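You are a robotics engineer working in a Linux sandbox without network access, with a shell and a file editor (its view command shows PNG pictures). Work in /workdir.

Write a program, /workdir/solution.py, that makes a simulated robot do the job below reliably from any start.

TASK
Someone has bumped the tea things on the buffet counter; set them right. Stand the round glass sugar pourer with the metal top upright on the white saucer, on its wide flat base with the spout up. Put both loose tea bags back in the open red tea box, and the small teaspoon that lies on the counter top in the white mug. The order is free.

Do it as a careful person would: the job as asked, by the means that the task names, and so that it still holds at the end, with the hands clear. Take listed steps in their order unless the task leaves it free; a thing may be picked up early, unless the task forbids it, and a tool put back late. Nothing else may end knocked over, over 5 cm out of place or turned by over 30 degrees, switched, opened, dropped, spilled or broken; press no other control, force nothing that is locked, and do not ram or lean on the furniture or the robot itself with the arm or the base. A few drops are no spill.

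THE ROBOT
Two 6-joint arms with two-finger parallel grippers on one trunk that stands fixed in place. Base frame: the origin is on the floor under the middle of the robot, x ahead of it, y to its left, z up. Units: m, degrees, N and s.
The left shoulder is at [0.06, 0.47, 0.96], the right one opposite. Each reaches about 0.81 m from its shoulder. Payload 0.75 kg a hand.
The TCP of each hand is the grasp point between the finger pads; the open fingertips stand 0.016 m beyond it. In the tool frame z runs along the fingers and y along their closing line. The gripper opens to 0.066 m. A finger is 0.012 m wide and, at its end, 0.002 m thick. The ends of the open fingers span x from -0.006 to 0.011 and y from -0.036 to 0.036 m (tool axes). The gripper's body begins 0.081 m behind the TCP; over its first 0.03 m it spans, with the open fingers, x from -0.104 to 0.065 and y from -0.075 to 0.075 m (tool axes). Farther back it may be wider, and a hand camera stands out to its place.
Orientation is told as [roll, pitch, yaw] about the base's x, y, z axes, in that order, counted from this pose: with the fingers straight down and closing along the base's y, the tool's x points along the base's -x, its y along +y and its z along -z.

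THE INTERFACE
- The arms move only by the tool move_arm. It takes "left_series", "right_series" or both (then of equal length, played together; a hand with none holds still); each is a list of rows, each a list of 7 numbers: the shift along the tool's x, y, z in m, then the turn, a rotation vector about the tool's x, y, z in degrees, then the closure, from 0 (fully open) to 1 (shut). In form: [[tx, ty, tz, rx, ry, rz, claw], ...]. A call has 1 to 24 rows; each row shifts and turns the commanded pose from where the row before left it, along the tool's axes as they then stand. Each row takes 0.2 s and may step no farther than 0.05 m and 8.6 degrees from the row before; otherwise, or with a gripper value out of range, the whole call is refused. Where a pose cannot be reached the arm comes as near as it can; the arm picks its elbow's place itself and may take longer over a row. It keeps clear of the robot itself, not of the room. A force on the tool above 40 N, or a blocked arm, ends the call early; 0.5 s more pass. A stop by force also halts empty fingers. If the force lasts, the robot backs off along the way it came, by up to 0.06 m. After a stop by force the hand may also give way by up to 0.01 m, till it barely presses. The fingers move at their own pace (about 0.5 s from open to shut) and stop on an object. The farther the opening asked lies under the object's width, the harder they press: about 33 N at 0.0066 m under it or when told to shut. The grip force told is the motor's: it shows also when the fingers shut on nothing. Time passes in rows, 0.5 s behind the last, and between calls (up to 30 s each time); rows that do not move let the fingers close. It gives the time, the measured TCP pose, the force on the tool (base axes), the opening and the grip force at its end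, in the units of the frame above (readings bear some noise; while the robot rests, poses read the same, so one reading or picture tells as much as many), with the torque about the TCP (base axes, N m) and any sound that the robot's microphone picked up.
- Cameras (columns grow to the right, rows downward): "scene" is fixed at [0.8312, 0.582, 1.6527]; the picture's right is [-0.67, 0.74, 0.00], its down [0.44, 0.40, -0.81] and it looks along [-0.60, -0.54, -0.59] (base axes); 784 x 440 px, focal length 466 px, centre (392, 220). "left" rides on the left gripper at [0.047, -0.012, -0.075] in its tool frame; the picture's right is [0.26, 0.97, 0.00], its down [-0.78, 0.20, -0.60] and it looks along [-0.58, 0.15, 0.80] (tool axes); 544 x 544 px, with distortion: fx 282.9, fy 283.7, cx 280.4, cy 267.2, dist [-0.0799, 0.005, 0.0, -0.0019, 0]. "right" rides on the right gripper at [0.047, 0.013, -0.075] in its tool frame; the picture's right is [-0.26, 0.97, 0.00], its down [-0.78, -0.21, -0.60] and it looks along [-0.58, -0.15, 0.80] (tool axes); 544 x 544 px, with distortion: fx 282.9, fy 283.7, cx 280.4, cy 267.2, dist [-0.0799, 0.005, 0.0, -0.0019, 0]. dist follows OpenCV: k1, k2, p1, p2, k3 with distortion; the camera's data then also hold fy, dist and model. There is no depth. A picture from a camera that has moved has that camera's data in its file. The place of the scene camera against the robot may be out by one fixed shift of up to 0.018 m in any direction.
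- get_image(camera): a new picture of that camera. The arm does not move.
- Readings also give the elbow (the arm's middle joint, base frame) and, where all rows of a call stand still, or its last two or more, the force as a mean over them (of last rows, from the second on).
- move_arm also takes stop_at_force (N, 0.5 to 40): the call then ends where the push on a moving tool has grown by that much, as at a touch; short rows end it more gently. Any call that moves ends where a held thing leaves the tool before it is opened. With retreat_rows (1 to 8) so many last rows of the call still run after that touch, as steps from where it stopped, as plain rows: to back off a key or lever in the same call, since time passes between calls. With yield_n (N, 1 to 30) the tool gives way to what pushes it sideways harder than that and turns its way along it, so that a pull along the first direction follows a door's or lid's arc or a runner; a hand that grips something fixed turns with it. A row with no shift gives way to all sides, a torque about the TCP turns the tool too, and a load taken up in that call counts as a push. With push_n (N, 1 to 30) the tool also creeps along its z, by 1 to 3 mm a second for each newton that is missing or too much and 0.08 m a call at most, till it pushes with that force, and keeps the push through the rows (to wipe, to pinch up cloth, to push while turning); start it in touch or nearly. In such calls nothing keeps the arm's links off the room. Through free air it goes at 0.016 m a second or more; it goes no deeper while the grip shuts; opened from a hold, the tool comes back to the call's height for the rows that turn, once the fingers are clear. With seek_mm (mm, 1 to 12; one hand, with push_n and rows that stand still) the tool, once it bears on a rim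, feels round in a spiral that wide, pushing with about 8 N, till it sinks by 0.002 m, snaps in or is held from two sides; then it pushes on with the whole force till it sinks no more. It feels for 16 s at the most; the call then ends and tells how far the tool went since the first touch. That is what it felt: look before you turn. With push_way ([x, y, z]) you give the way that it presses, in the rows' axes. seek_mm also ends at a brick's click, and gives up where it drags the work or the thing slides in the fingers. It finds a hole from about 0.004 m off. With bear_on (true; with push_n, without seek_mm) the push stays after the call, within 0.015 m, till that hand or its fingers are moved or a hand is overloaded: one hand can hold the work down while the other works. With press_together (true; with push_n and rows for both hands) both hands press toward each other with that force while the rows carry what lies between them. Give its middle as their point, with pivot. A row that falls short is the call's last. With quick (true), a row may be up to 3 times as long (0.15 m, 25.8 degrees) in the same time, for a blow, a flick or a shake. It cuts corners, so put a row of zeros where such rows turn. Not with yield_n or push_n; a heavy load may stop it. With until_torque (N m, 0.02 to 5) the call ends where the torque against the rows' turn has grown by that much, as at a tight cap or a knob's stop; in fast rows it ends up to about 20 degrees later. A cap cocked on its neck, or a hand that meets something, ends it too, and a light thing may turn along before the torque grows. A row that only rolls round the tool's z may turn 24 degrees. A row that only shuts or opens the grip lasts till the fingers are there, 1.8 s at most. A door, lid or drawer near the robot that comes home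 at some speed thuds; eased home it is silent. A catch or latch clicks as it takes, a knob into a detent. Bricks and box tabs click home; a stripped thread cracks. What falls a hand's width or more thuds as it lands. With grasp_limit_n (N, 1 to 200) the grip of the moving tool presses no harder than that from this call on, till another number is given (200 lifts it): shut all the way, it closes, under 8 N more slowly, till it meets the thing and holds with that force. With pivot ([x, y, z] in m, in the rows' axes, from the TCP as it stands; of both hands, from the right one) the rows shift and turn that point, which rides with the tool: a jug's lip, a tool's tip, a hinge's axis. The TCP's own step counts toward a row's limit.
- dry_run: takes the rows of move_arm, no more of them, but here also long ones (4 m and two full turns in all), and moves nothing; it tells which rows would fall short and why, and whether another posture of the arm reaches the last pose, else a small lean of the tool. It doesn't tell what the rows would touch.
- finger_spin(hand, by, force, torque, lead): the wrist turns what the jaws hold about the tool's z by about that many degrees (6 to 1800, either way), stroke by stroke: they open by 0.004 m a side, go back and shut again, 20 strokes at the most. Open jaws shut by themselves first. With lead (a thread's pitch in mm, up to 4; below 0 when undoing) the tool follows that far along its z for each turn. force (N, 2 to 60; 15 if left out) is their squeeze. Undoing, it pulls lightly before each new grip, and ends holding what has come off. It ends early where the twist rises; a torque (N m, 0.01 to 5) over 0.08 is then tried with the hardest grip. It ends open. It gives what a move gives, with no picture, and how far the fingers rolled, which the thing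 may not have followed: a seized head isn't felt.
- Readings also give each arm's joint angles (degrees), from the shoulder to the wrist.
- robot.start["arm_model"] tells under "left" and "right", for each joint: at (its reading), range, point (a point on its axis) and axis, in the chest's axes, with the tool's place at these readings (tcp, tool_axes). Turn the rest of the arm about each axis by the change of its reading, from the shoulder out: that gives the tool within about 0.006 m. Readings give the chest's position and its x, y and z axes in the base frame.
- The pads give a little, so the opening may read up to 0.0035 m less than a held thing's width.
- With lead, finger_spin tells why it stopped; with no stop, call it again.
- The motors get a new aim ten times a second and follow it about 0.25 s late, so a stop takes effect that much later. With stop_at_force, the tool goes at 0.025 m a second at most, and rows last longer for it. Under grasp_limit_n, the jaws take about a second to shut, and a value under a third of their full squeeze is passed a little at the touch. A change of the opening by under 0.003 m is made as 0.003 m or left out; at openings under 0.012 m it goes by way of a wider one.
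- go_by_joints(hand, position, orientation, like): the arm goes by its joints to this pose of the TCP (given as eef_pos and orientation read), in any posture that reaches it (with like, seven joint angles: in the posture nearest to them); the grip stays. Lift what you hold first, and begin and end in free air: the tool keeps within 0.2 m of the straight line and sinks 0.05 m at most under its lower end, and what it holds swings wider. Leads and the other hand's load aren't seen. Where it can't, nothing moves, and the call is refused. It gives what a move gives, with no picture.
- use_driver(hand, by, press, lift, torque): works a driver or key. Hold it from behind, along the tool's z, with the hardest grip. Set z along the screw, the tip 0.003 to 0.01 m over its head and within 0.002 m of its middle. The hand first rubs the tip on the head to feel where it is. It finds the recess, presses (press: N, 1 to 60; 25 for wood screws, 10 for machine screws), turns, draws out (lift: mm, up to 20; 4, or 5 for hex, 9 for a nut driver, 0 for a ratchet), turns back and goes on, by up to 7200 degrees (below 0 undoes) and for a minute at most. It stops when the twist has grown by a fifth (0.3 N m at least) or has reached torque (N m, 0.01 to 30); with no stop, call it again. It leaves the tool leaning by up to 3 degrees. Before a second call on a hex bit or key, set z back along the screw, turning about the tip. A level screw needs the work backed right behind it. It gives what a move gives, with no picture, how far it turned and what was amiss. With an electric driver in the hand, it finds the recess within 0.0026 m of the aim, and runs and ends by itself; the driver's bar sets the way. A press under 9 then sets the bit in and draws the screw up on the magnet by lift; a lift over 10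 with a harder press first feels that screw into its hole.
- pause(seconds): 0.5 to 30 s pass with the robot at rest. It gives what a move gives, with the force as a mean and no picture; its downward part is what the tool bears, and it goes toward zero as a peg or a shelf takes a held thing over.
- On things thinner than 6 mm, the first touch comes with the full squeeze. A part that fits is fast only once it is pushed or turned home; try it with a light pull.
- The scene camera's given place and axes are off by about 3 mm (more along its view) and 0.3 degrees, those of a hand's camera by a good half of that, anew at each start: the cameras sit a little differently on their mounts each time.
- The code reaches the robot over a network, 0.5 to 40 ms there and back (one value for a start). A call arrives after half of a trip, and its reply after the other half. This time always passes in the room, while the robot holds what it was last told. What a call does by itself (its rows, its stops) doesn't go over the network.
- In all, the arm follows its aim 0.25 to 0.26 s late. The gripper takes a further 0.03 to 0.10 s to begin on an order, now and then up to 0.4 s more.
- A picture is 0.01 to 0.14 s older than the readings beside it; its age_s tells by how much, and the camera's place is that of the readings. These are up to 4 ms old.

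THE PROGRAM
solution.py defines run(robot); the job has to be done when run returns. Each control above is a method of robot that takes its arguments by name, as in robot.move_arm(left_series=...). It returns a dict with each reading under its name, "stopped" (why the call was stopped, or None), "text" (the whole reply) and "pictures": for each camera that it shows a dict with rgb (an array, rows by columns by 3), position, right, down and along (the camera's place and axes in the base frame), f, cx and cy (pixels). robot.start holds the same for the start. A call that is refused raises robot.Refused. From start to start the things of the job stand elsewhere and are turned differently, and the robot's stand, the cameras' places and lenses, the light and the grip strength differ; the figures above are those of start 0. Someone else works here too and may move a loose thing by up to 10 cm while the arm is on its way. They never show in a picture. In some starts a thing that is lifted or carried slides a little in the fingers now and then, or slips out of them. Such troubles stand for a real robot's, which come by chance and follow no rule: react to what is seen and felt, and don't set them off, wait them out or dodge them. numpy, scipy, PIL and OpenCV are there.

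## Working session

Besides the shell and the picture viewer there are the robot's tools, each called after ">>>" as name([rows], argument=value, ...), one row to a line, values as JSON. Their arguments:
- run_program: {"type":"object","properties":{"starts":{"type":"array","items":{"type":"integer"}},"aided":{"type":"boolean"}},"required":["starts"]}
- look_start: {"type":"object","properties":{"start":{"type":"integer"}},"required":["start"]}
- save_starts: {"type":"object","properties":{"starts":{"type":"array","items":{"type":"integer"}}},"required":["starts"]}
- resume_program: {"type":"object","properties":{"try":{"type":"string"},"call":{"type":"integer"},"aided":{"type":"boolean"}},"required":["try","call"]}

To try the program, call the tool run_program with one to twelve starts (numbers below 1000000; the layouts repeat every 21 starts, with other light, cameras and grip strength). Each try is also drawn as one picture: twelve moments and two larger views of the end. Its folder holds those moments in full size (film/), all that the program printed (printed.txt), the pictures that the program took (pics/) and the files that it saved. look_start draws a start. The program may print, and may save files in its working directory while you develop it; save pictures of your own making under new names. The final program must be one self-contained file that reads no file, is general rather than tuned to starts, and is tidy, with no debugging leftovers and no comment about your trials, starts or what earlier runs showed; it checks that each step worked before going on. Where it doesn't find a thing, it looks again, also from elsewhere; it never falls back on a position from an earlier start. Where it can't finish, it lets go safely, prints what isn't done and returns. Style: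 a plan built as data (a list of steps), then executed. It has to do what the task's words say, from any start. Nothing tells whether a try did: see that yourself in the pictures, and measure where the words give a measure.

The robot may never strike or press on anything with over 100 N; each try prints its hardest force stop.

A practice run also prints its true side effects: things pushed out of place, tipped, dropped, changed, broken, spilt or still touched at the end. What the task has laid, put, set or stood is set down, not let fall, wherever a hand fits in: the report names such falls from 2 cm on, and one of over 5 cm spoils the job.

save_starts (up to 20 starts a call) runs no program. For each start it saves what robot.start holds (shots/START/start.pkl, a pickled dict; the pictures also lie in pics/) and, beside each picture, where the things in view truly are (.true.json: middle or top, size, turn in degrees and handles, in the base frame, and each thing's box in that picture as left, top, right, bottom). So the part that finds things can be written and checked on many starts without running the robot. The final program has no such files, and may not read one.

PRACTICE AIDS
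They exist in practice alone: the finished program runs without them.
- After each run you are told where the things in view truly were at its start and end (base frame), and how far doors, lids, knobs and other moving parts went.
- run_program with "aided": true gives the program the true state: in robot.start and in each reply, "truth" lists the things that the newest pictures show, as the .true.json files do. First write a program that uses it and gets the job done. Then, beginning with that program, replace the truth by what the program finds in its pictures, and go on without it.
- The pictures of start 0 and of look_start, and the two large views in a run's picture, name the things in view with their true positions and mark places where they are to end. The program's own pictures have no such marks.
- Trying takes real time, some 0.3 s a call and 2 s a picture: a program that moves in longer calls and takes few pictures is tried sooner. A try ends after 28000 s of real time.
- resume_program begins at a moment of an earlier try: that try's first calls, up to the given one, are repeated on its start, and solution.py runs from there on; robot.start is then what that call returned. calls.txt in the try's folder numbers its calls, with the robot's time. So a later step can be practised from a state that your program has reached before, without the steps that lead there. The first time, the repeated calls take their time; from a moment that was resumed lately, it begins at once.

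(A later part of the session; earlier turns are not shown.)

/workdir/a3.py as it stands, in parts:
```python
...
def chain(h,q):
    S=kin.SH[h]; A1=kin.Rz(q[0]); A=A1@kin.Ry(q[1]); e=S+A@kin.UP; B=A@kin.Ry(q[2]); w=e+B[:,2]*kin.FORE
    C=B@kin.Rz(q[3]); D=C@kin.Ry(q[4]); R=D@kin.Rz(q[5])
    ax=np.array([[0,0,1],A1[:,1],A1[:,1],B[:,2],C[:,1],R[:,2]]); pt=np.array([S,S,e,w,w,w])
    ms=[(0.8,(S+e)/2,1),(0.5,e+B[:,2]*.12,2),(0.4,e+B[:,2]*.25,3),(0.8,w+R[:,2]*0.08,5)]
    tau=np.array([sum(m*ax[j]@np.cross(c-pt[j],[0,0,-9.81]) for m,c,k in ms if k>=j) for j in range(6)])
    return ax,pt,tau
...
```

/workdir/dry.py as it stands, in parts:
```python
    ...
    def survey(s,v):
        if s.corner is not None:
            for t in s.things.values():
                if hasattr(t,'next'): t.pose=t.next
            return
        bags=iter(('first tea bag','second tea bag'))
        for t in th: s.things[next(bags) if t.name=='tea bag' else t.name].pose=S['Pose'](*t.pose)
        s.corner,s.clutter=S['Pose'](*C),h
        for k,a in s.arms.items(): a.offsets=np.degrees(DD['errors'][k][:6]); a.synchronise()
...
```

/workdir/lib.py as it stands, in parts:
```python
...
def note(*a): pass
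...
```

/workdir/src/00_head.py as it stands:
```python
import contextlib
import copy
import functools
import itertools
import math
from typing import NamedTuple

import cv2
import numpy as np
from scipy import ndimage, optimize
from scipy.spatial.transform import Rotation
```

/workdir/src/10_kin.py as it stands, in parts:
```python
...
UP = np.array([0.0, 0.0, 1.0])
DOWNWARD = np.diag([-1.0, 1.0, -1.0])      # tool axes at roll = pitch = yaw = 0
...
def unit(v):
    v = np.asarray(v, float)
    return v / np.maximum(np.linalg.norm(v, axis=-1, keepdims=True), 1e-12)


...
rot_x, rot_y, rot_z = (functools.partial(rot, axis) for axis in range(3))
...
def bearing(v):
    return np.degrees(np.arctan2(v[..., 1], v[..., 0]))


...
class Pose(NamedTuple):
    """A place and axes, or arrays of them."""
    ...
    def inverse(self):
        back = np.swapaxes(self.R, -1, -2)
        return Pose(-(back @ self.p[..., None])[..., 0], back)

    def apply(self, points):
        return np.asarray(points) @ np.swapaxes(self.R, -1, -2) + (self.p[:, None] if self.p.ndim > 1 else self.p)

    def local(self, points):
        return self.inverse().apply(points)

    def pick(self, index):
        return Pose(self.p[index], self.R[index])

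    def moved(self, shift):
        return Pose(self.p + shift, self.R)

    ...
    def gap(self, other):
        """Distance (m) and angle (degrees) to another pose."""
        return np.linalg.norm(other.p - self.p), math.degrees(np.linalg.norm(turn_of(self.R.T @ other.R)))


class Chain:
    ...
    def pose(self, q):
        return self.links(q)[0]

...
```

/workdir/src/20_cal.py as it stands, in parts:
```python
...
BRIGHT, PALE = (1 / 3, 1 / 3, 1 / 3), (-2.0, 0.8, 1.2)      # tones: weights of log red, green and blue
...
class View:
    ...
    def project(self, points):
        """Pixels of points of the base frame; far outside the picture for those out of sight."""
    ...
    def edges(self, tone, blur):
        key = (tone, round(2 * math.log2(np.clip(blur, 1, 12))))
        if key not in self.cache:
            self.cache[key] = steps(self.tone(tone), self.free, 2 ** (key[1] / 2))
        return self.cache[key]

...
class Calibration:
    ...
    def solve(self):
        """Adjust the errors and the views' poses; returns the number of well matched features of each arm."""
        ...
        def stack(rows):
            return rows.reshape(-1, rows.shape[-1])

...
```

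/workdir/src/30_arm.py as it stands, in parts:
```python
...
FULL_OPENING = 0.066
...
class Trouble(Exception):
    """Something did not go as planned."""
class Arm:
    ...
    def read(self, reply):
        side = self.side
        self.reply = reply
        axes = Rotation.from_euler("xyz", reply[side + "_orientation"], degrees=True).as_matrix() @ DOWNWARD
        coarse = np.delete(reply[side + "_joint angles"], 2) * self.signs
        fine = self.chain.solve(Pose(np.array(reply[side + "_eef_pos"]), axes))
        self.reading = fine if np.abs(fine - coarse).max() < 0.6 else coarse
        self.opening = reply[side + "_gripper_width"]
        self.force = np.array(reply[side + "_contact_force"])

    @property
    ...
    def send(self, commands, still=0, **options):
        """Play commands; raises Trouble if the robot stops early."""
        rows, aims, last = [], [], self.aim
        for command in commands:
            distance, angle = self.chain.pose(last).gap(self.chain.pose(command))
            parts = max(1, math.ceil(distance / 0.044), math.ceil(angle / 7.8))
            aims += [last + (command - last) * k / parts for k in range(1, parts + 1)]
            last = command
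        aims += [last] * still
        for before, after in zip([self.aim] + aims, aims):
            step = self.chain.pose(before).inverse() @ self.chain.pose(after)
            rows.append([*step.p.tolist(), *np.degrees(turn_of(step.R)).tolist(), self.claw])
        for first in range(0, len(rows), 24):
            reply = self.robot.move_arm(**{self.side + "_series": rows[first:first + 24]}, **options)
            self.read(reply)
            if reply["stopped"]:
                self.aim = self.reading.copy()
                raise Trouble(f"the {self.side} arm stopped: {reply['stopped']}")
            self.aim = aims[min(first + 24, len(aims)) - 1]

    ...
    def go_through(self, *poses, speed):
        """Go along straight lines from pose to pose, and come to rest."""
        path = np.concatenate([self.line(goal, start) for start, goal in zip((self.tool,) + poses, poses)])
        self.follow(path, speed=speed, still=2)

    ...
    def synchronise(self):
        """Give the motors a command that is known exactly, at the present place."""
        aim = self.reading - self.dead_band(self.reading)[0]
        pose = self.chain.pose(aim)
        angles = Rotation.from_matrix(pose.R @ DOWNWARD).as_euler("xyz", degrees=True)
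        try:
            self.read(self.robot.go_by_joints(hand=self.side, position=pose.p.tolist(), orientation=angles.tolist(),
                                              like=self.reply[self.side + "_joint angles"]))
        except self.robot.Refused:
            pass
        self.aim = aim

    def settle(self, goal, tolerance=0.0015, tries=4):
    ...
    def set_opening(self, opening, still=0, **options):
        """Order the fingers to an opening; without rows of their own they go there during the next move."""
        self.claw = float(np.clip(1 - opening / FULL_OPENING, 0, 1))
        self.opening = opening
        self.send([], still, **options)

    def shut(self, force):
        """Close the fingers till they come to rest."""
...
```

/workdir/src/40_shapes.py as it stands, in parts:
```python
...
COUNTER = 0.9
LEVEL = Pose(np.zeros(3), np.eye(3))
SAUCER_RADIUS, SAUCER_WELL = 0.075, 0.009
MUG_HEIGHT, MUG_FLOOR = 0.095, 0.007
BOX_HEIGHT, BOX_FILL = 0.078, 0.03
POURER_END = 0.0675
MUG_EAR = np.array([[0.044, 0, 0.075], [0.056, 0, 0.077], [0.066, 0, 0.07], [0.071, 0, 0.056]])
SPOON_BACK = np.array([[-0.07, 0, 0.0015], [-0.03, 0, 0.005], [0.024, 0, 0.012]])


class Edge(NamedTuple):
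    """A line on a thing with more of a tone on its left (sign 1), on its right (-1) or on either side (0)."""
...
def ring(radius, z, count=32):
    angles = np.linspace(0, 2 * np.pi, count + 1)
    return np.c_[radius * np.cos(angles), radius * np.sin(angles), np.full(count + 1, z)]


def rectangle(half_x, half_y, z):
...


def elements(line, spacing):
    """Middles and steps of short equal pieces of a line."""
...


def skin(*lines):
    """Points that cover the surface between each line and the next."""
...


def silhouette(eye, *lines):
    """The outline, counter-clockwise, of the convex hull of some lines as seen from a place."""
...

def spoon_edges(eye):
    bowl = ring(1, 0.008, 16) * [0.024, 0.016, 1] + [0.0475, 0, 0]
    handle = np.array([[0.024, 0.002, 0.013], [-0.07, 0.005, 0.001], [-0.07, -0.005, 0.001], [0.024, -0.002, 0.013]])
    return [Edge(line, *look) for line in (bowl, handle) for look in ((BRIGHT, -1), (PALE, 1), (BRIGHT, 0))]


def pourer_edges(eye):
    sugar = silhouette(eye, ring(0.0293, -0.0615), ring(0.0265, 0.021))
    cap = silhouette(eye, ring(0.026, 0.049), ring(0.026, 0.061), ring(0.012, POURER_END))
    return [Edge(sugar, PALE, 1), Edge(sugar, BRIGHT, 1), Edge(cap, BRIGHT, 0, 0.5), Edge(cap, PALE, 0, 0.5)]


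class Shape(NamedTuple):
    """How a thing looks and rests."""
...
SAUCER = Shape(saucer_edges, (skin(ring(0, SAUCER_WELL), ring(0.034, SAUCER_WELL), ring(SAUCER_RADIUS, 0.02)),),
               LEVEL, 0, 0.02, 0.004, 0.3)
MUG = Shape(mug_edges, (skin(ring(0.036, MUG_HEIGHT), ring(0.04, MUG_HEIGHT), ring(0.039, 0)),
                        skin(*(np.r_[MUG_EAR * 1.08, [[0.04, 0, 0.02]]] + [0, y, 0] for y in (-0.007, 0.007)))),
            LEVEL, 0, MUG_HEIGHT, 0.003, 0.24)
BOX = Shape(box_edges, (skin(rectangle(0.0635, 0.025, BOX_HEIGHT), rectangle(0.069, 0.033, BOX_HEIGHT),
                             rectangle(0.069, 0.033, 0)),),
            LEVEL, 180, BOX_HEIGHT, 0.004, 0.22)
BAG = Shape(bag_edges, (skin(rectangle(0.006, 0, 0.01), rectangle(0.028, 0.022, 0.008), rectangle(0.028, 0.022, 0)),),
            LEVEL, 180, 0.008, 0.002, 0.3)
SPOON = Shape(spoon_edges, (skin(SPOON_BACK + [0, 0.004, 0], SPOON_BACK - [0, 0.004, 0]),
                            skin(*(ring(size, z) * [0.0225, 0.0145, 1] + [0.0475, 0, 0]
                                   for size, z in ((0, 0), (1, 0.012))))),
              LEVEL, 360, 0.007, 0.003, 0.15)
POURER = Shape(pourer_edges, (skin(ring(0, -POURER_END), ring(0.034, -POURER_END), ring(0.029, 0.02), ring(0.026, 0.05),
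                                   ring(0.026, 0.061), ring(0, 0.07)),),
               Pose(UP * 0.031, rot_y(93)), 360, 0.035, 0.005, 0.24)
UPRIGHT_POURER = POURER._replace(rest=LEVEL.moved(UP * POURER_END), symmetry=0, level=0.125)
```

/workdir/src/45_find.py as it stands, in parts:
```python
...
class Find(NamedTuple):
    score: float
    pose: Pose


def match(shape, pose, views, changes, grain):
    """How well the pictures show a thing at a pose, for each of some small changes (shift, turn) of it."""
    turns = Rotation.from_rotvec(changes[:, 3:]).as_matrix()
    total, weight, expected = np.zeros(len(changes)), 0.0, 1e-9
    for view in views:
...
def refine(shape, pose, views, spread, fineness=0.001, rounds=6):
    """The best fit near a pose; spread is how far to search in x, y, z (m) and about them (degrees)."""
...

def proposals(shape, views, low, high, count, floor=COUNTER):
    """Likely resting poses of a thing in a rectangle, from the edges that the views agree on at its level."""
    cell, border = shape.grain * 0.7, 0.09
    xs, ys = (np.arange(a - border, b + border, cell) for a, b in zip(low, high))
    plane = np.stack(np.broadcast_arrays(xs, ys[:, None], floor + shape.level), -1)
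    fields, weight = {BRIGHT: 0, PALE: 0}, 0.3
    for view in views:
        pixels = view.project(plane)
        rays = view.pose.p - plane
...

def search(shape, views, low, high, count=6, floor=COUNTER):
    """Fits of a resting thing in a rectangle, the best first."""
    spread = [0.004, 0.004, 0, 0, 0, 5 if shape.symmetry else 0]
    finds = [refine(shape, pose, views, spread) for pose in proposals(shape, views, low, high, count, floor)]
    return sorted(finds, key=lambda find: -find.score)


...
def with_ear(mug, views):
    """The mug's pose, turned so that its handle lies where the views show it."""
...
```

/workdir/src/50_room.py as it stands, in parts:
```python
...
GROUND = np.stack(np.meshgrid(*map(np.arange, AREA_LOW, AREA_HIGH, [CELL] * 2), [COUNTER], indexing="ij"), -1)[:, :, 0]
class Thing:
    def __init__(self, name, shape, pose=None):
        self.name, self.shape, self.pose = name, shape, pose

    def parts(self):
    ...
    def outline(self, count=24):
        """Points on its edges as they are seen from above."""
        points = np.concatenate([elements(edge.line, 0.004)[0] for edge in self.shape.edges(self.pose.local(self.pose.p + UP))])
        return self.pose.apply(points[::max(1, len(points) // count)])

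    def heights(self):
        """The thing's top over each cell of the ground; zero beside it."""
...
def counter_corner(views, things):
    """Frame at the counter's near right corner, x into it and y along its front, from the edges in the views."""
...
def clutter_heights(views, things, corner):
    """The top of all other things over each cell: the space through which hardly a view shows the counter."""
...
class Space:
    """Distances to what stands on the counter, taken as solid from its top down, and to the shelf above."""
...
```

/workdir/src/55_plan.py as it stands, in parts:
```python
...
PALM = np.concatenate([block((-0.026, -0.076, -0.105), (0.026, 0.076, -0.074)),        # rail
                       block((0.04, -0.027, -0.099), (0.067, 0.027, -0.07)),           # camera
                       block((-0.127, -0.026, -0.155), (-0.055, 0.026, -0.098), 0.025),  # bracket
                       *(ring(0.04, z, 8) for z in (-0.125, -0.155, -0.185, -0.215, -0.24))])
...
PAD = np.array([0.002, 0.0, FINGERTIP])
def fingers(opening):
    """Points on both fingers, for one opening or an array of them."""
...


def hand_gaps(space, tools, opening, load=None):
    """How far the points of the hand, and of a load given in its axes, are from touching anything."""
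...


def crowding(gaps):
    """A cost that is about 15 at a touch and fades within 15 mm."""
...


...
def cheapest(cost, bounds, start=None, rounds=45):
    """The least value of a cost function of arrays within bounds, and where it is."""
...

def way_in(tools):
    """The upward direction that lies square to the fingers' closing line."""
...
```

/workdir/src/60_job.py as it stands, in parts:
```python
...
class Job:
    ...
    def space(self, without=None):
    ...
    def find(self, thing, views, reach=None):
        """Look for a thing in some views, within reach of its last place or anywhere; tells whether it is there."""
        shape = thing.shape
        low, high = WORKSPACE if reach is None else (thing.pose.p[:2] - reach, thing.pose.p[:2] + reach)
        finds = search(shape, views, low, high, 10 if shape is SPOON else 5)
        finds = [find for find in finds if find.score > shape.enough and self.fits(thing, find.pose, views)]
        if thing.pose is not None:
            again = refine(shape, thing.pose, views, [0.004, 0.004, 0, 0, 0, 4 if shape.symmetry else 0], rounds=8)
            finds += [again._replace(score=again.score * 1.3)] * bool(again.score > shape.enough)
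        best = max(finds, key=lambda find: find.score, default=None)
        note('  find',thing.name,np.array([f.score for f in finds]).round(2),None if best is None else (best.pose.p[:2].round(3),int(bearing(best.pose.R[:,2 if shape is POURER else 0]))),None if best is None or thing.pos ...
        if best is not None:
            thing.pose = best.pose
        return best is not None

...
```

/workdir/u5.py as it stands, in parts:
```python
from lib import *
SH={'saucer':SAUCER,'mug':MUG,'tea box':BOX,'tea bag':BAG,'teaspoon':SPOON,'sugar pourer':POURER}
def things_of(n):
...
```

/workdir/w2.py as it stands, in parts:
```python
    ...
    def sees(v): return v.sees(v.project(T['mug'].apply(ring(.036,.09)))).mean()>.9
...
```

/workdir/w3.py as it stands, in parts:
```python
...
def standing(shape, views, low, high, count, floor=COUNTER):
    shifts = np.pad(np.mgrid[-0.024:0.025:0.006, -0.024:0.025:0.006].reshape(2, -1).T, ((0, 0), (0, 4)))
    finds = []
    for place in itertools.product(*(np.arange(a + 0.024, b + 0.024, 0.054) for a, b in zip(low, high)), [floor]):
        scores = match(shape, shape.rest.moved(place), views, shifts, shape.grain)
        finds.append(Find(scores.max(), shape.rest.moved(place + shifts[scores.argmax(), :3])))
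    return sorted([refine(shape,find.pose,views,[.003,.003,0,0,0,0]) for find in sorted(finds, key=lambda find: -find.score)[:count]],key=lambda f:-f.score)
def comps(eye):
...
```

```bash
cd /workdir && python3 - <<'E'
def sub(f,a,b):
    s=open(f).read(); assert s.count(a)==1,(f,a,s.count(a)); open(f,'w').write(s.replace(a,b))
f='src/40_shapes.py'
sub(f,"SAUCER_RADIUS, SAUCER_WELL = 0.075, 0.009","SAUCER_RADIUS, SAUCER_WELL = 0.075, 0.007")
sub(f,'''def spoon_edges(eye):
    bowl = ring(1, 0.008, 16) * [0.024, 0.016, 1] + [0.0475, 0, 0]
    handle = np.array([[0.024, 0.002, 0.013], [-0.07, 0.005, 0.001], [-0.07, -0.005, 0.001], [0.024, -0.002, 0.013]])
    return [Edge(line, *look) for line in (bowl, handle) for look in ((BRIGHT, -1), (PALE, 1), (BRIGHT, 0))]


def pourer_edges(eye):
    sugar = silhouette(eye, ring(0.0293, -0.0615), ring(0.0265, 0.021))
    cap = silhouette(eye, ring(0.026, 0.049), ring(0.026, 0.061), ring(0.012, POURER_END))
    return [Edge(sugar, PALE, 1), Edge(sugar, BRIGHT, 1), Edge(cap, BRIGHT, 0, 0.5), Edge(cap, PALE, 0, 0.5)]
''','''def spoon_bowl(size, z, count=16):
    return ring(size, z, count) * [0.0225, 0.0145, 1] + [0.0475, 0, 0]


def spoon_edges(eye):
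    return [Edge(line, *look) for line in (spoon_bowl(1.08, 0.008), SPOON_HANDLE)
            for look in ((BRIGHT, -1), (PALE, 1), (BRIGHT, 0))]


def raised_spoon_edges(eye):
    return [Edge(spoon_bowl(1, 0.011), BRIGHT, 0), Edge(SPOON_HANDLE, BRIGHT, -1), Edge(SPOON_HANDLE, BRIGHT, 0)]


def sugar_and_cap(eye):
    return (silhouette(eye, ring(0.0293, -0.0615), ring(0.0265, 0.021)),
            silhouette(eye, ring(0.026, 0.049), ring(0.026, 0.06), ring(0.012, POURER_END)))


def pourer_edges(eye):
    sugar, cap = sugar_and_cap(eye)
    return [Edge(sugar, PALE, 1), Edge(sugar, BRIGHT, 1), Edge(cap, BRIGHT, 0, 0.5), Edge(cap, PALE, 0, 0.5)]


def upright_pourer_edges(eye):
    sugar, cap = sugar_and_cap(eye)
    return [Edge(cap, BRIGHT, 0), Edge(cap, BRIGHT, -1, 0.4), Edge(cap, PALE, 0, 0.5),
            Edge(sugar, BRIGHT, 0, 0.4), Edge(sugar, PALE, 0, 0.4)]
''')
sub(f,"[0.024, 0, 0.012]])\n","[0.024, 0, 0.012]])\nSPOON_HANDLE = np.array([[0.024, 0.002, 0.013], [-0.07, 0.005, 0.001], [-0.07, -0.005, 0.001], [0.024, -0.002, 0.013]])\n")
sub(f,'''                            skin(*(ring(size, z) * [0.0225, 0.0145, 1] + [0.0475, 0, 0]
                                   for size, z in ((0, 0), (1, 0.012))))),
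              LEVEL, 360, 0.007, 0.003, 0.15)
''','''                            skin(spoon_bowl(0, 0), spoon_bowl(1, 0.012))),
              LEVEL, 360, 0.007, 0.003, 0.15)
RAISED_SPOON = SPOON._replace(edges=raised_spoon_edges, enough=0.34)
''')
sub(f,"UPRIGHT_POURER = POURER._replace(rest=LEVEL.moved(UP * POURER_END), symmetry=0, level=0.125)",
"UPRIGHT_POURER = Shape(upright_pourer_edges, POURER.parts, LEVEL.moved(UP * POURER_END), 0, 0.125, 0.003, 0.16)")
sub(f,"LEVEL, 180, 0.008, 0.002, 0.3)","LEVEL, 180, 0.008, 0.002, 0.25)")
f='src/45_find.py'
sub(f,'''def search(shape, views, low, high, count=6, floor=COUNTER):
    """Fits of a resting thing in a rectangle, the best first."""
    spread = [0.004, 0.004, 0, 0, 0, 5 if shape.symmetry else 0]
    finds = [refine(shape, pose, views, spread) for pose in proposals(shape, views, low, high, count, floor)]
    return sorted(finds, key=lambda find: -find.score)
''','''def standing_places(shape, views, low, high, count, floor):
    """Likely poses of a tall round thing in a rectangle, from trying it everywhere."""
    shifts = np.pad(np.mgrid[-4:5, -4:5].reshape(2, -1).T * 0.006, ((0, 0), (0, 4)))
    finds = []
    for place in itertools.product(*(np.arange(a + 0.024, b + 0.024, 0.054) for a, b in zip(low, high)), [floor]):
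        scores = match(shape, shape.rest.moved(place), views, shifts, shape.grain)
        finds.append(Find(scores.max(), shape.rest.moved(place + shifts[scores.argmax(), :3])))
    return [find.pose for find in sorted(finds, key=lambda find: -find.score)[:count]]


def nearby(shape, pose, views, distance=0.004):
    """The best fit of a resting thing within about a distance of a pose."""
    return refine(shape, pose, views, [distance, distance, 0, 0, 0, 1100 * distance * bool(shape.symmetry)], rounds=7)


def search(shape, views, low, high, count, floor=COUNTER):
    """Fits of a resting thing in a rectangle."""
    propose = standing_places if shape is UPRIGHT_POURER else proposals
    return [nearby(shape, pose, views) for pose in propose(shape, views, low, high, count, floor)]


def spoon_in(mug, views):
    """The best fit of a spoon that stands in the mug and leans on its rim."""
    poses = []
    for yaw, slope, roll in itertools.product(range(0, 360, 6), (60, 66, 72), (0, 180)):
        rim = Pose(mug.p + rot_z(yaw) @ [-0.033, 0, MUG_HEIGHT], rot_z(yaw) @ rot_y(slope) @ rot_x(roll))
        poses.append(rim @ LEVEL.moved([(MUG_HEIGHT - MUG_FLOOR) / math.sin(math.radians(slope)) - 0.07, 0, -0.005]))
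    poses.sort(key=lambda pose: -match(RAISED_SPOON, pose, views, np.zeros((1, 6)), 0.002)[0])
    return max((refine(RAISED_SPOON, pose, views, [0.002] * 3 + [2] * 3) for pose in poses[:4]), key=SCORE)
''')
sub(f,"def proposals(shape, views, low, high, count, floor=COUNTER):","def proposals(shape, views, low, high, count, floor):")
sub(f,"sorted(finds, key=lambda find: -find.score)[:count]]","sorted(finds, key=SCORE)[-count:]]")
sub(f,"    pose: Pose\n\n\n","    pose: Pose\n\n\nSCORE = operator.attrgetter(\"score\")\n\n\n")
sub('src/00_head.py',"import math\n","import math\nimport operator\n")
f='src/50_room.py'
sub(f,'''    def __init__(self, name, shape, pose=None):
        self.name, self.shape, self.pose = name, shape, pose
''','''    def __init__(self, name, *shapes, pose=None):
        self.name, self.shapes, self.shape, self.pose = name, shapes, shapes[0], pose
        self.doubts = []        # places at which the fingers found nothing
''')
sub(f,'''        points = np.concatenate([elements(edge.line, 0.004)[0] for edge in self.shape.edges(self.pose.local(self.pose.p + UP))])
''','''        edges = self.shape.edges(self.pose.local(self.pose.p + UP))
        points = np.concatenate([elements(edge.line, 0.004)[0] for edge in edges])
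''')
f='src/30_arm.py'
sub(f,'''            reply = self.robot.move_arm(**{self.side + "_series": rows[first:first + 24]}, **options)
''','''            try:
                reply = self.robot.move_arm(**{self.side + "_series": rows[first:first + 24]}, **options)
            except self.robot.Refused as refusal:
                raise Trouble(f"the {self.side} arm refused a move: {refusal}") from refusal
''')
sub(f,'''        try:
            self.read(self.robot.go_by_joints(hand=self.side, position=pose.p.tolist(), orientation=angles.tolist(),
                                              like=self.reply[self.side + "_joint angles"]))
        except self.robot.Refused:
            pass
''','''        with contextlib.suppress(self.robot.Refused):
            self.read(self.robot.go_by_joints(hand=self.side, position=pose.p.tolist(), orientation=angles.tolist(),
                                              like=self.reply[self.side + "_joint angles"]))
''')
sub(f,"        self.force = np.array(reply[side + \"_contact_force\"])\n","        self.force = np.array(reply[side + \"_contact_force\"])  #dbg\n")
E
grep -n "Thing(" u5.py lib.py; cat src/00_head.py | head -3
cat > src/57_ways.py <<'E'
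# ---------------------------------------------------------------- ways to move the things

REGRIP = 12         # the cost of laying a thing down on a free place and taking it anew
HOPELESS = 60       # the cost from which a plan is not tried


class Transfer:
    """One arm taking a thing to a target. Subclasses turn a few numbers into the hand's poses to grip and to let go."""
    spin = 0                    # the turn from the thing's length to the tool's x
    hover = 0.035               # how far before the grip the hand stops for a last look
    clearance = 0.001           # how far over the counter the fingertips close
    sink = 0.0                  # how far beyond its place the thing is lowered
    freedom = (35, 35, 25)      # how far the loaded hand may turn for a look

    def __init__(self, arm, thing, target, regrip):
        self.arm, self.thing, self.target, self.regrip = arm, thing, target, regrip
        self.cost = self.grip = self.release = None
        self.hold = None        # the thing's pose in the tool's axes, while it is held
        self.rest = None        # the pose in which it could be put down again

    def holding(self):
        return self.hold is not None and self.widths[0] < self.arm.opening < self.widths[1]

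    def load(self):
        return self.hold.apply(self.outline)

    def grip_pose(self, height=0.0):
        tool = self.grips(*self.grip)[0]
        return tool.moved(height * way_in(tool))

    def release_pose(self, height=0.0):
        return self.releases(self.hold, *self.release)[0].moved(height * UP)

    def flat_grips(self, along, tilt, cant, opening, flip):
        """Hand poses with the fingertips on the counter, on both sides of a flat thing."""
        heading = self.thing.pose.R @ rot_z(self.spin)
        axes = heading @ rot_x(cant) @ rot_y(tilt) @ DOWNWARD @ rot_z(flip)
        tools = Pose(self.thing.pose.p + np.multiply.outer(along, heading[:, 0]) - axes @ PAD, axes)
        lowest = tools.apply(fingers(opening))[..., 2].min(-1)
        return tools.moved(np.multiply.outer(self.thing.pose.p[2] - lowest, UP))

    def lowered(self, x, y, axes, height):
        """Poses of the thing over places of the target, with its lowest point at given heights."""
        places = np.stack([x, y, 0 * x], -1)
        lowest = Pose(0 * places, axes).apply(self.outline)[..., 2].min(-1)
        return Pose(self.target.pose.apply(places) + np.multiply.outer(height - lowest, UP), axes)

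    def strain(self, *tools):
        return np.max([strain(self.arm, self.arm.chain.solve(poses)) for poses in tools], 0)

    def travel(self, start, tools):
        return np.abs(self.arm.chain.solve(tools) - self.arm.chain.solve(start)).max(-1) / 150

    def grip_cost(self, space, flip, numbers):
        tools, opening, cost = self.grips(*numbers, flip)
        above = tools.moved(0.04 * way_in(tools))
        gaps = np.minimum(hand_gaps(space, tools, opening), hand_gaps(space, above, opening))
        return cost + crowding(gaps) + self.strain(tools, above)

    def release_cost(self, space, start, hold, numbers):
        tools, hold, cost = self.releases(hold, *numbers)
        gaps = hand_gaps(space, tools, self.let_go, hold.apply(self.outline) if self.inside else None)
        return cost + crowding(gaps) + self.strain(tools, tools.moved(self.entry * UP)) + self.travel(start, tools)

    def plan(self, space):
        """Find the cheapest grip, with the release that it allows."""
        count = len(self.grip_bounds)

        def total(flip, numbers):
            grips = self.grips(*numbers[:count], flip)[0]
            return (self.grip_cost(space, flip, numbers[:count])
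                    + self.release_cost(space, grips, grips.inverse() @ self.thing.pose, numbers[count:]))

        plans = []
        for flip in (0, 180):
            alone, grip = cheapest(functools.partial(self.grip_cost, space, flip), self.grip_bounds)
            plans.append((alone + self.regrip, (*grip, flip)))
            tool = self.grips(*grip, flip)[0]
            for bounds in self.release_bounds:
                cost = functools.partial(self.release_cost, space, tool, tool.inverse() @ self.thing.pose)
                release = cheapest(cost, bounds, rounds=15)[1]
                cost, both = cheapest(functools.partial(total, flip), self.grip_bounds + bounds, np.r_[grip, release])
                plans.append((cost, (*both[:count], flip)))
        self.cost, self.grip = min(plans)
        return self

    def plan_release(self, space):
        """Find the cheapest release of the thing as it is held; returns its cost."""
        cost = functools.partial(self.release_cost, space, self.arm.tool, self.hold)
        cost, self.release = min((cheapest(cost, bounds) for bounds in self.release_bounds), key=lambda plan: plan[0])
        return cost

    def free_place(self, space):
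        """The hand's pose to put the thing down on the counter, with room around it."""
        def poses(x, y, yaw):
            return Pose(self.rest.p + np.stack([x, y, 0 * x], -1), rot_z(yaw) @ self.rest.R) @ self.hold.inverse()

        def cost(numbers):
            tools = poses(*numbers)
            outline = tools.apply(self.load())
            inland = space.corner.local(outline)[..., :2].min(-1) + 0.015
            return (crowding((np.minimum(space.gaps(outline), inland) - 0.015) / 2)
                    + crowding(hand_gaps(space, tools, self.let_go)) + self.strain(tools, tools.moved(0.03 * UP))
                    + ((numbers.T / [0.06, 0.06, 45]) ** 2).sum(1))

        return poses(*cheapest(cost, [(-0.15, 0.15), (-0.15, 0.15), (-60, 60)])[1])

    def close(self, height):
        """Shut the fingers on the thing; where they catch on something, a little higher."""
        for lift in (0.0015, 0.003, 0.0045, None):
            self.arm.shut(self.force)
            if self.arm.opening < self.widths[1] or lift is None:
                break
            note('  stalled',self.arm.opening)  #dbg
            self.arm.go_through(self.grip_pose(height + lift), speed=0.1)
        self.hold = self.arm.tool.inverse() @ self.thing.pose

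    def lift(self, space):
        """Draw the thing out from under whatever overhangs it, and raise it."""
        start, way = self.arm.tool, way_in(self.arm.tool)
        shifts = np.concatenate([ring(length, 0, 12) for length in (0, 0.01, 0.02, 0.035, 0.05)])
        ends, halfway = (Pose(start.p + share * shifts, np.tile(start.R, (len(shifts), 1, 1))) for share in (1, 0.5))
        cost = (crowding(hand_gaps(space, ends, self.arm.opening, self.load()) + 0.003)
                + crowding(hand_gaps(space, halfway, self.arm.opening))
                + self.strain(ends.moved(0.04 * way)) + np.linalg.norm(shifts, axis=1) / 0.008)
        clear = ends.pick(cost.argmin()).moved(0.002 * way)
        if cost.argmin()>12: note('  escape',clear.p-start.p,cost.min(),cost[0])  #dbg
        self.rest = Pose(self.thing.pose.p * [1, 1, 0] + UP * (COUNTER + 0.003), self.thing.pose.R)
        self.arm.go_through(clear, clear.moved(0.04 * way), speed=0.3)

    def prepare(self):
        """Get ready for the last way down."""


class BagToBox(Transfer):
    """The soft bag is pinched across its width and lowered into the box."""
    widths, force, let_go, entry, inside = (0.001, 0.012), 15, 0.05, 0.08, True
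    outline = np.concatenate([elements(rectangle(0.028, 0.012, z), 0.008)[0] for z in (0.001, 0.013)])
    grip_bounds = [(-0.016, 0.016), (-45, 45), (-4, 4), (0.05, FULL_OPENING)]
    release_bounds = [[(-0.03, 0.03), (-0.012, 0.012), (0.0, 0.03), yaw, tilt, (-45, 45)]
                      for yaw in ((-140, -40), (40, 140)) for tilt in ((-85, -40), (40, 85))]

    def grips(self, along, tilt, cant, opening, flip):
        cost = (along / 0.025) ** 2 + (tilt / 50) ** 2 + (cant / 4) ** 2 + (FULL_OPENING - opening) / 0.01
        return self.flat_grips(along, tilt, cant, opening, flip), opening, cost

    def releases(self, hold, x, y, drop, yaw, tilt, cant):
        axes = self.target.pose.R @ rot_z(yaw) @ rot_x(cant) @ rot_y(tilt) @ rot_z(-self.spin)
        bags = self.lowered(x, y, axes, BOX_FLOOR + drop)
        return bags @ hold.inverse(), hold, (bags.p[..., 2] - COUNTER - BOX_FLOOR - 0.025) / 0.008


class BagToBoxByItsEnds(BagToBox):
    let_go, spin = 0.062, 90
    outline = np.concatenate([elements(rectangle(0.018, 0.022, z), 0.008)[0] for z in (0.001, 0.016)])
    grip_bounds = [(-0.002, 0.002), (-45, 45), (-4, 4), (FULL_OPENING, FULL_OPENING)]

    def grips(self, *numbers):
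        tools, opening, cost = super().grips(*numbers)
        return tools, opening, cost + 8


class SpoonToMug(Transfer):
    """The spoon is taken by its handle and stood in the mug, bowl first."""
    widths, force, let_go, entry, inside = (0.002, 0.014), 30, 0.02, 0.1, True
    clearance = 0.0005
    outline = np.r_[spoon_bowl(1, 0.008, 10), elements(SPOON_BACK, 0.008)[0]]
    grip_bounds = [(-0.045, 0.015), (-50, 50), (-14, 14), (0.016, 0.03)]
    release_bounds = [[(-0.025, 0.025), (-0.025, 0.025), (0.004, 0.016), (yaw - 80, yaw + 80), (-25, 25), (-25, 25)]
                      for yaw in (-120, 0, 120)]

    def grips(self, along, tilt, cant, opening, flip):
        cost = ((along + 0.025) / 0.02) ** 2 + (tilt / 50) ** 2 + (cant / 8) ** 2 + (0.03 - opening) / 0.01
        return self.flat_grips(along, tilt, cant, opening, flip), opening, cost

    def releases(self, hold, x, y, drop, yaw, tilt, cant):
        spoons = self.lowered(x, y, rot_z(yaw) @ rot_x(cant) @ rot_y(90 + tilt), MUG_FLOOR + drop)
        return spoons @ hold.inverse(), hold, drop / 0.005

    def close(self, height):
        """Canted fingers leave the counter as they close, so the hand follows them down before the last bit."""
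        wide = self.grip
        self.grip = (*wide[:3], 0.01, wide[4])
        self.arm.set_opening(0.013, still=2)
        self.arm.go_through(self.grip_pose(height), speed=0.1)
        super().close(height)
        self.grip = wide


class PourerToSaucer(Transfer):
    """The pourer is held lightly by its neck, so that it swings upright under its own weight, and carried firmly."""
    widths, force, let_go, entry, inside = (0.047, 0.061), 6, FULL_OPENING, 0.035, False
    hover, clearance, sink, freedom = 0.045, 0.0, 0.001, (25, 3, 3)
    outline = np.concatenate([ring(radius, z, 12) for radius, z in ((0.034, -POURER_END), (0.032, -0.035), (0.03, 0))])
    grip_bounds = [(0.043, 0.056), (-60, 60), (-48, 48), (0.003, 0.013), (-90, 90)]
    swing_bounds = [(0.008, 0.05), (-0.1, 0.1), (-0.1, 0.1), (-60, 60), (-80, 80)]
    tilts = np.arange(-60, 61, 5)

    def grips(self, along, tilt, cant, depth, yaw, flip):
        pourer = self.thing.pose
        heading = rot_z(yaw) if pourer.R[2, 2] > 0.7 else rot_z(bearing(pourer.R[:, 2])) @ rot_x(cant)
        neck = Pose(pourer.apply(np.multiply.outer(along, UP)), heading @ rot_y(tilt) @ DOWNWARD @ rot_z(flip))
        tools = neck @ LEVEL.moved(np.multiply.outer(depth, UP) - PAD)
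        palm = pourer.local(tools.apply(PALM))
        beside = np.hypot(palm[..., 0], palm[..., 1]) - np.interp(palm[..., 2], (-POURER_END, 0.05), (0.034, 0.026))
        gaps = np.concatenate([np.maximum(beside, np.abs(palm[..., 2]) - POURER_END) - 0.002,
                               tools.apply(fingers(FULL_OPENING))[..., 2] - COUNTER + 0.008], -1)
        return tools, FULL_OPENING, (crowding(gaps) + (tilt / 50) ** 2 + (cant / 20) ** 2
                                     + ((along - 0.047) / 0.008) ** 2 + ((0.013 - depth) / 0.006) ** 2)

    @staticmethod
    def pivot(hold):
        """Where the fingers cross the pourer's axis: how far along it, and the point in the tool's axes."""
        along = ((PAD - hold.p) * hold.R[..., 2]).sum(-1)
        return along, hold.p + hold.R[..., 2] * along[..., None]

    def hanging(self, hold, base, yaw, tilt):
        """Poses of the hand, and of the pourer in it, when that hangs with its base at a place."""
        pourer = UPRIGHT_POURER.rest.moved(base)
        along, pivot = self.pivot(hold)
        neck = Pose(pourer.p + np.multiply.outer(along, UP), rot_z(yaw) @ rot_y(tilt) @ DOWNWARD)
        tools = neck @ LEVEL.moved(-pivot)
        return tools, tools.inverse() @ pourer

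    def releases(self, hold, yaw, tilt):
        return *self.hanging(hold, self.target.pose.p + UP * SAUCER_WELL, yaw, tilt), (tilt / 60) ** 2

    def swing(self, start, out, x, y, tilt, turned):
        """The hand's poses as it backs out along the fingers, then levels, turns and rises; and the hold after that."""
        yaw, cant = bearing(start.R[..., 1]) - 90, np.degrees(np.arcsin(start.R[..., 2, 1]))
        leaning = rot_x(-cant) @ rot_z(-yaw) @ start.R @ DOWNWARD
        lean = np.degrees(np.arctan2(leaning[..., 0, 2], leaning[..., 0, 0]))
        base = np.stack([self.thing.pose.p[0] + x, self.thing.pose.p[1] + y, COUNTER + 0.038 + 0 * x], -1)
        end, hold = self.hanging(start.inverse() @ self.thing.pose, base, yaw + turned, tilt)
        first = start.p + out[..., None] * way_in(start)
        return [Pose(first + (end.p - first) * share,
                     rot_z(yaw + turned * share) @ rot_x(cant * max(0, 1 - 1.5 * share))
                     @ rot_y(lean + (tilt - lean) * share) @ DOWNWARD) for share in np.linspace(0, 1, 5)], hold

    def trailing(self, start, tools):
        """Points on the pourer's axis while its base slides over the counter toward the place under its neck."""
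        along, pivot = self.pivot(start.inverse() @ self.thing.pose)
        neck, length = (tools @ LEVEL.moved(pivot)).p, along + POURER_END
        rise = np.clip((neck[..., 2] - COUNTER) / np.hypot(length, 0.034), 0, 1)
        slope = np.where(rise < 1, np.arcsin(rise) - np.arctan2(0.034, length), np.pi / 2)[..., None]
        side = np.sign(np.cross(start.R[..., 1], UP) @ self.thing.pose.R[:, 2])[..., None]
        axis = side * unit(np.cross(tools.R[..., 1], UP)) * np.cos(slope) + way_in(tools) * np.sin(slope)
        return neck[:, None] - axis[:, None] * np.array([[0.03], [0.06], [0.09]])

    def ending(self, space, start):
        """For each tilt of the hand, the cost of setting the pourer on the saucer with it."""
        yaws, tilts = np.meshgrid(np.arange(-180, 180, 10), self.tilts)
        costs = self.release_cost(space, start, start.inverse() @ self.thing.pose, (yaws.ravel(), tilts.ravel()))
        return np.minimum(costs.reshape(yaws.shape).min(1), self.regrip)

    def swing_cost(self, space, start, ending, numbers):
        way, hold = self.swing(start, *numbers)
        rubbing = [np.maximum(0.035 - space.gaps(self.trailing(start, tools)).min(-1), 0) / 0.004 for tools in way[1:]]
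        return (sum(crowding(hand_gaps(space, tools, FULL_OPENING - 0.01)) for tools in way) / 2
                + np.square(rubbing).sum(0) + crowding(space.gaps((way[-1] @ hold).apply(self.outline)))
                + self.strain(*way) + np.interp(numbers[3], self.tilts, ending)
                + ((numbers.T / [0.05, 0.05, 0.05, 200, 60]) ** 2).sum(1))

    def plan(self, space):
        """Find the cheapest grip, with the swing that it allows."""
        count = len(self.grip_bounds)

        def total(flip, ending, numbers):
            return (self.grip_cost(space, flip, numbers[:count])
                    + self.swing_cost(space, self.grips(*numbers[:count], flip)[0], ending, numbers[count:]))

        plans = []
        for flip in (0, 180):
            grip = cheapest(functools.partial(self.grip_cost, space, flip), self.grip_bounds)[1]
            tool = self.grips(*grip, flip)[0]
            ending = self.ending(space, tool)
            swing = cheapest(functools.partial(self.swing_cost, space, tool, ending), self.swing_bounds, rounds=20)[1]
            cost, both = cheapest(functools.partial(total, flip, ending), self.grip_bounds + self.swing_bounds,
                                  np.r_[grip, swing], rounds=60)
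            plans.append((cost, (*both[:count], flip)))
        self.cost, self.grip = min(plans)
        return self

    def lift(self, space):
        start = self.arm.tool
        cost = functools.partial(self.swing_cost, space, start, self.ending(space, start))
        value, numbers = cheapest(cost, self.swing_bounds)
        way, self.hold = self.swing(start, *numbers)
        note('  swing',value,numbers,'elbow',[int(self.arm.chain.solve(t)[2]) for t in [start]+way])  #dbg
        self.rest = UPRIGHT_POURER.rest.moved((way[-1] @ self.hold).p * [1, 1, 0] + UP * COUNTER)
        self.release_bounds = [[(yaw - 80, yaw + 80), (numbers[3] - 3, numbers[3] + 3)] for yaw in (-120, 0, 120)]
        self.arm.go_through(*way, speed=0.25)
        self.arm.send([], still=5)
        self.arm.shut(20)

    def prepare(self):
        self.arm.shut(self.force)
E
sed -i 's/^BOX_HEIGHT, BOX_FILL = 0.078, 0.03/BOX_HEIGHT, BOX_FLOOR = 0.078, 0.012/' src/40_shapes.py; grep -n "BOX_FILL" src/*
```

```text
u5.py:9:        th.append(Thing(nm,SH[nm],P))
import contextlib
import copy
import functools
```

```bash
cd /workdir && sed -i 's/Thing(nm,SH\[nm\],P)/Thing(nm,SH[nm],pose=P)/' u5.py && cat > src/58_world.py <<'E'
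# ---------------------------------------------------------------- knowing where things are

THINGS = (("saucer", SAUCER), ("mug", MUG), ("tea box", BOX), ("sugar pourer", POURER, UPRIGHT_POURER),
          ("first tea bag", BAG), ("second tea bag", BAG), ("teaspoon", SPOON))
WORKSPACE = (0.2, -0.5), (0.78, 0.5)


class World:
    """The things of the job, the counter and what else stands on it."""

    def __init__(self):
        self.things = {name: Thing(name, *shapes) for name, *shapes in THINGS}
        self.corner = None
        self.clutter = np.zeros(GROUND.shape[:2])

    def placed(self, *without):
        return [thing for thing in self.things.values() if thing.pose is not None and thing not in without]

    def heights(self, *without):
        return np.max([self.clutter] + [thing.heights() for thing in self.placed(*without)], 0)

    def space(self, *without):
        return Space(self.heights(*without), self.corner)

    def fits(self, trial, heights, views):
        """Whether a thing can be where it seems to be: in sight, on the counter, and not where something else is."""
        covered = heights[trial.heights() > 0] > COUNTER
        seen = np.any([view.sees(view.project(trial.outline())) for view in views], 0)
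        on_counter = self.corner is None or self.corner.local(trial.pose.p)[:2].min() > 0
        return covered.mean() < 0.4 and seen.mean() > 0.75 and on_counter

    def sightings(self, thing, shape, views, low, high):
        """Good fits of a thing in a shape: on the counter within a rectangle, or on the saucer."""
        saucer = self.things["saucer"]
        places = [(low, high, 10 if shape is SPOON else 6, COUNTER)]
        if saucer.pose is not None and shape.edges not in (saucer_edges, mug_edges, box_edges):
            places.append((saucer.pose.p[:2] - 0.045, saucer.pose.p[:2] + 0.045, 2, COUNTER + SAUCER_WELL))
        for place, heights in zip(places, (self.heights(thing), self.heights(thing, saucer))):
            for find in search(shape, views, *place):
                if find.score > shape.enough and self.fits(Thing(thing.name, shape, pose=find.pose), heights, views):
                    yield find
        if thing.pose is not None and shape is thing.shape:
            again = nearby(shape, thing.pose, views)
            if again.score > shape.enough:
                yield again._replace(score=1.3 * again.score)

    def find(self, thing, views, reach=None):
        """Look for a thing in some views, within reach of its last place or anywhere; tells whether it is there."""
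        def merit(find):
            return find.score * 0.7 ** sum(np.linalg.norm(find.pose.p - place) < 0.015 for place in thing.doubts)

        low, high = WORKSPACE if reach is None else (thing.pose.p[:2] - reach, thing.pose.p[:2] + reach)
        for shape in thing.shapes if reach is None else [thing.shape]:
            finds = list(self.sightings(thing, shape, views, low, high))  #dbg
            best = max(finds, key=merit, default=None)  #dbg
            note('  find',thing.name,np.array(sorted([f.score for f in finds])[::-1][:3]).round(2),None if best is None else (best.pose.p.round(3),int(bearing(best.pose.R[:,2 if shape is POURER else 0]))),None if best is None or thing.pose is None else np.array(best.pose.gap(thing.pose)))  #dbg
            #FINAL best = max(self.sightings(thing, shape, views, low, high), key=merit, default=None)
            if best is not None:
                stayed = reach is not None and best.pose.gap(thing.pose)[1] < 1
                thing.shape, thing.pose = shape, with_ear(best.pose, views) if shape is MUG and not stayed else best.pose
                return True
        return False

    def update(self, views, stowed):
        """Find the things and the free space anew; the things that are stowed in others needn't show."""
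        sought = sorted(self.things.values(), key=lambda thing: thing in stowed)
        spoon = self.things["teaspoon"]
        for thing in sought:
            if thing is not spoon and not self.find(thing, views) and thing not in stowed:
                thing.pose = None
        if not self.placed():
            raise Trouble("none of the things is to be seen")
        self.corner = counter_corner(views, self.placed())
        self.clutter = clutter_heights(views, self.placed(), self.corner)
        if spoon not in stowed and not self.find(spoon, views):
            spoon.pose = None
        for view in views:
            view.cache.clear()

    def forget_clutter_if_incomplete(self, stowed):
        pass
E
echo
```

```text
(no output)
```

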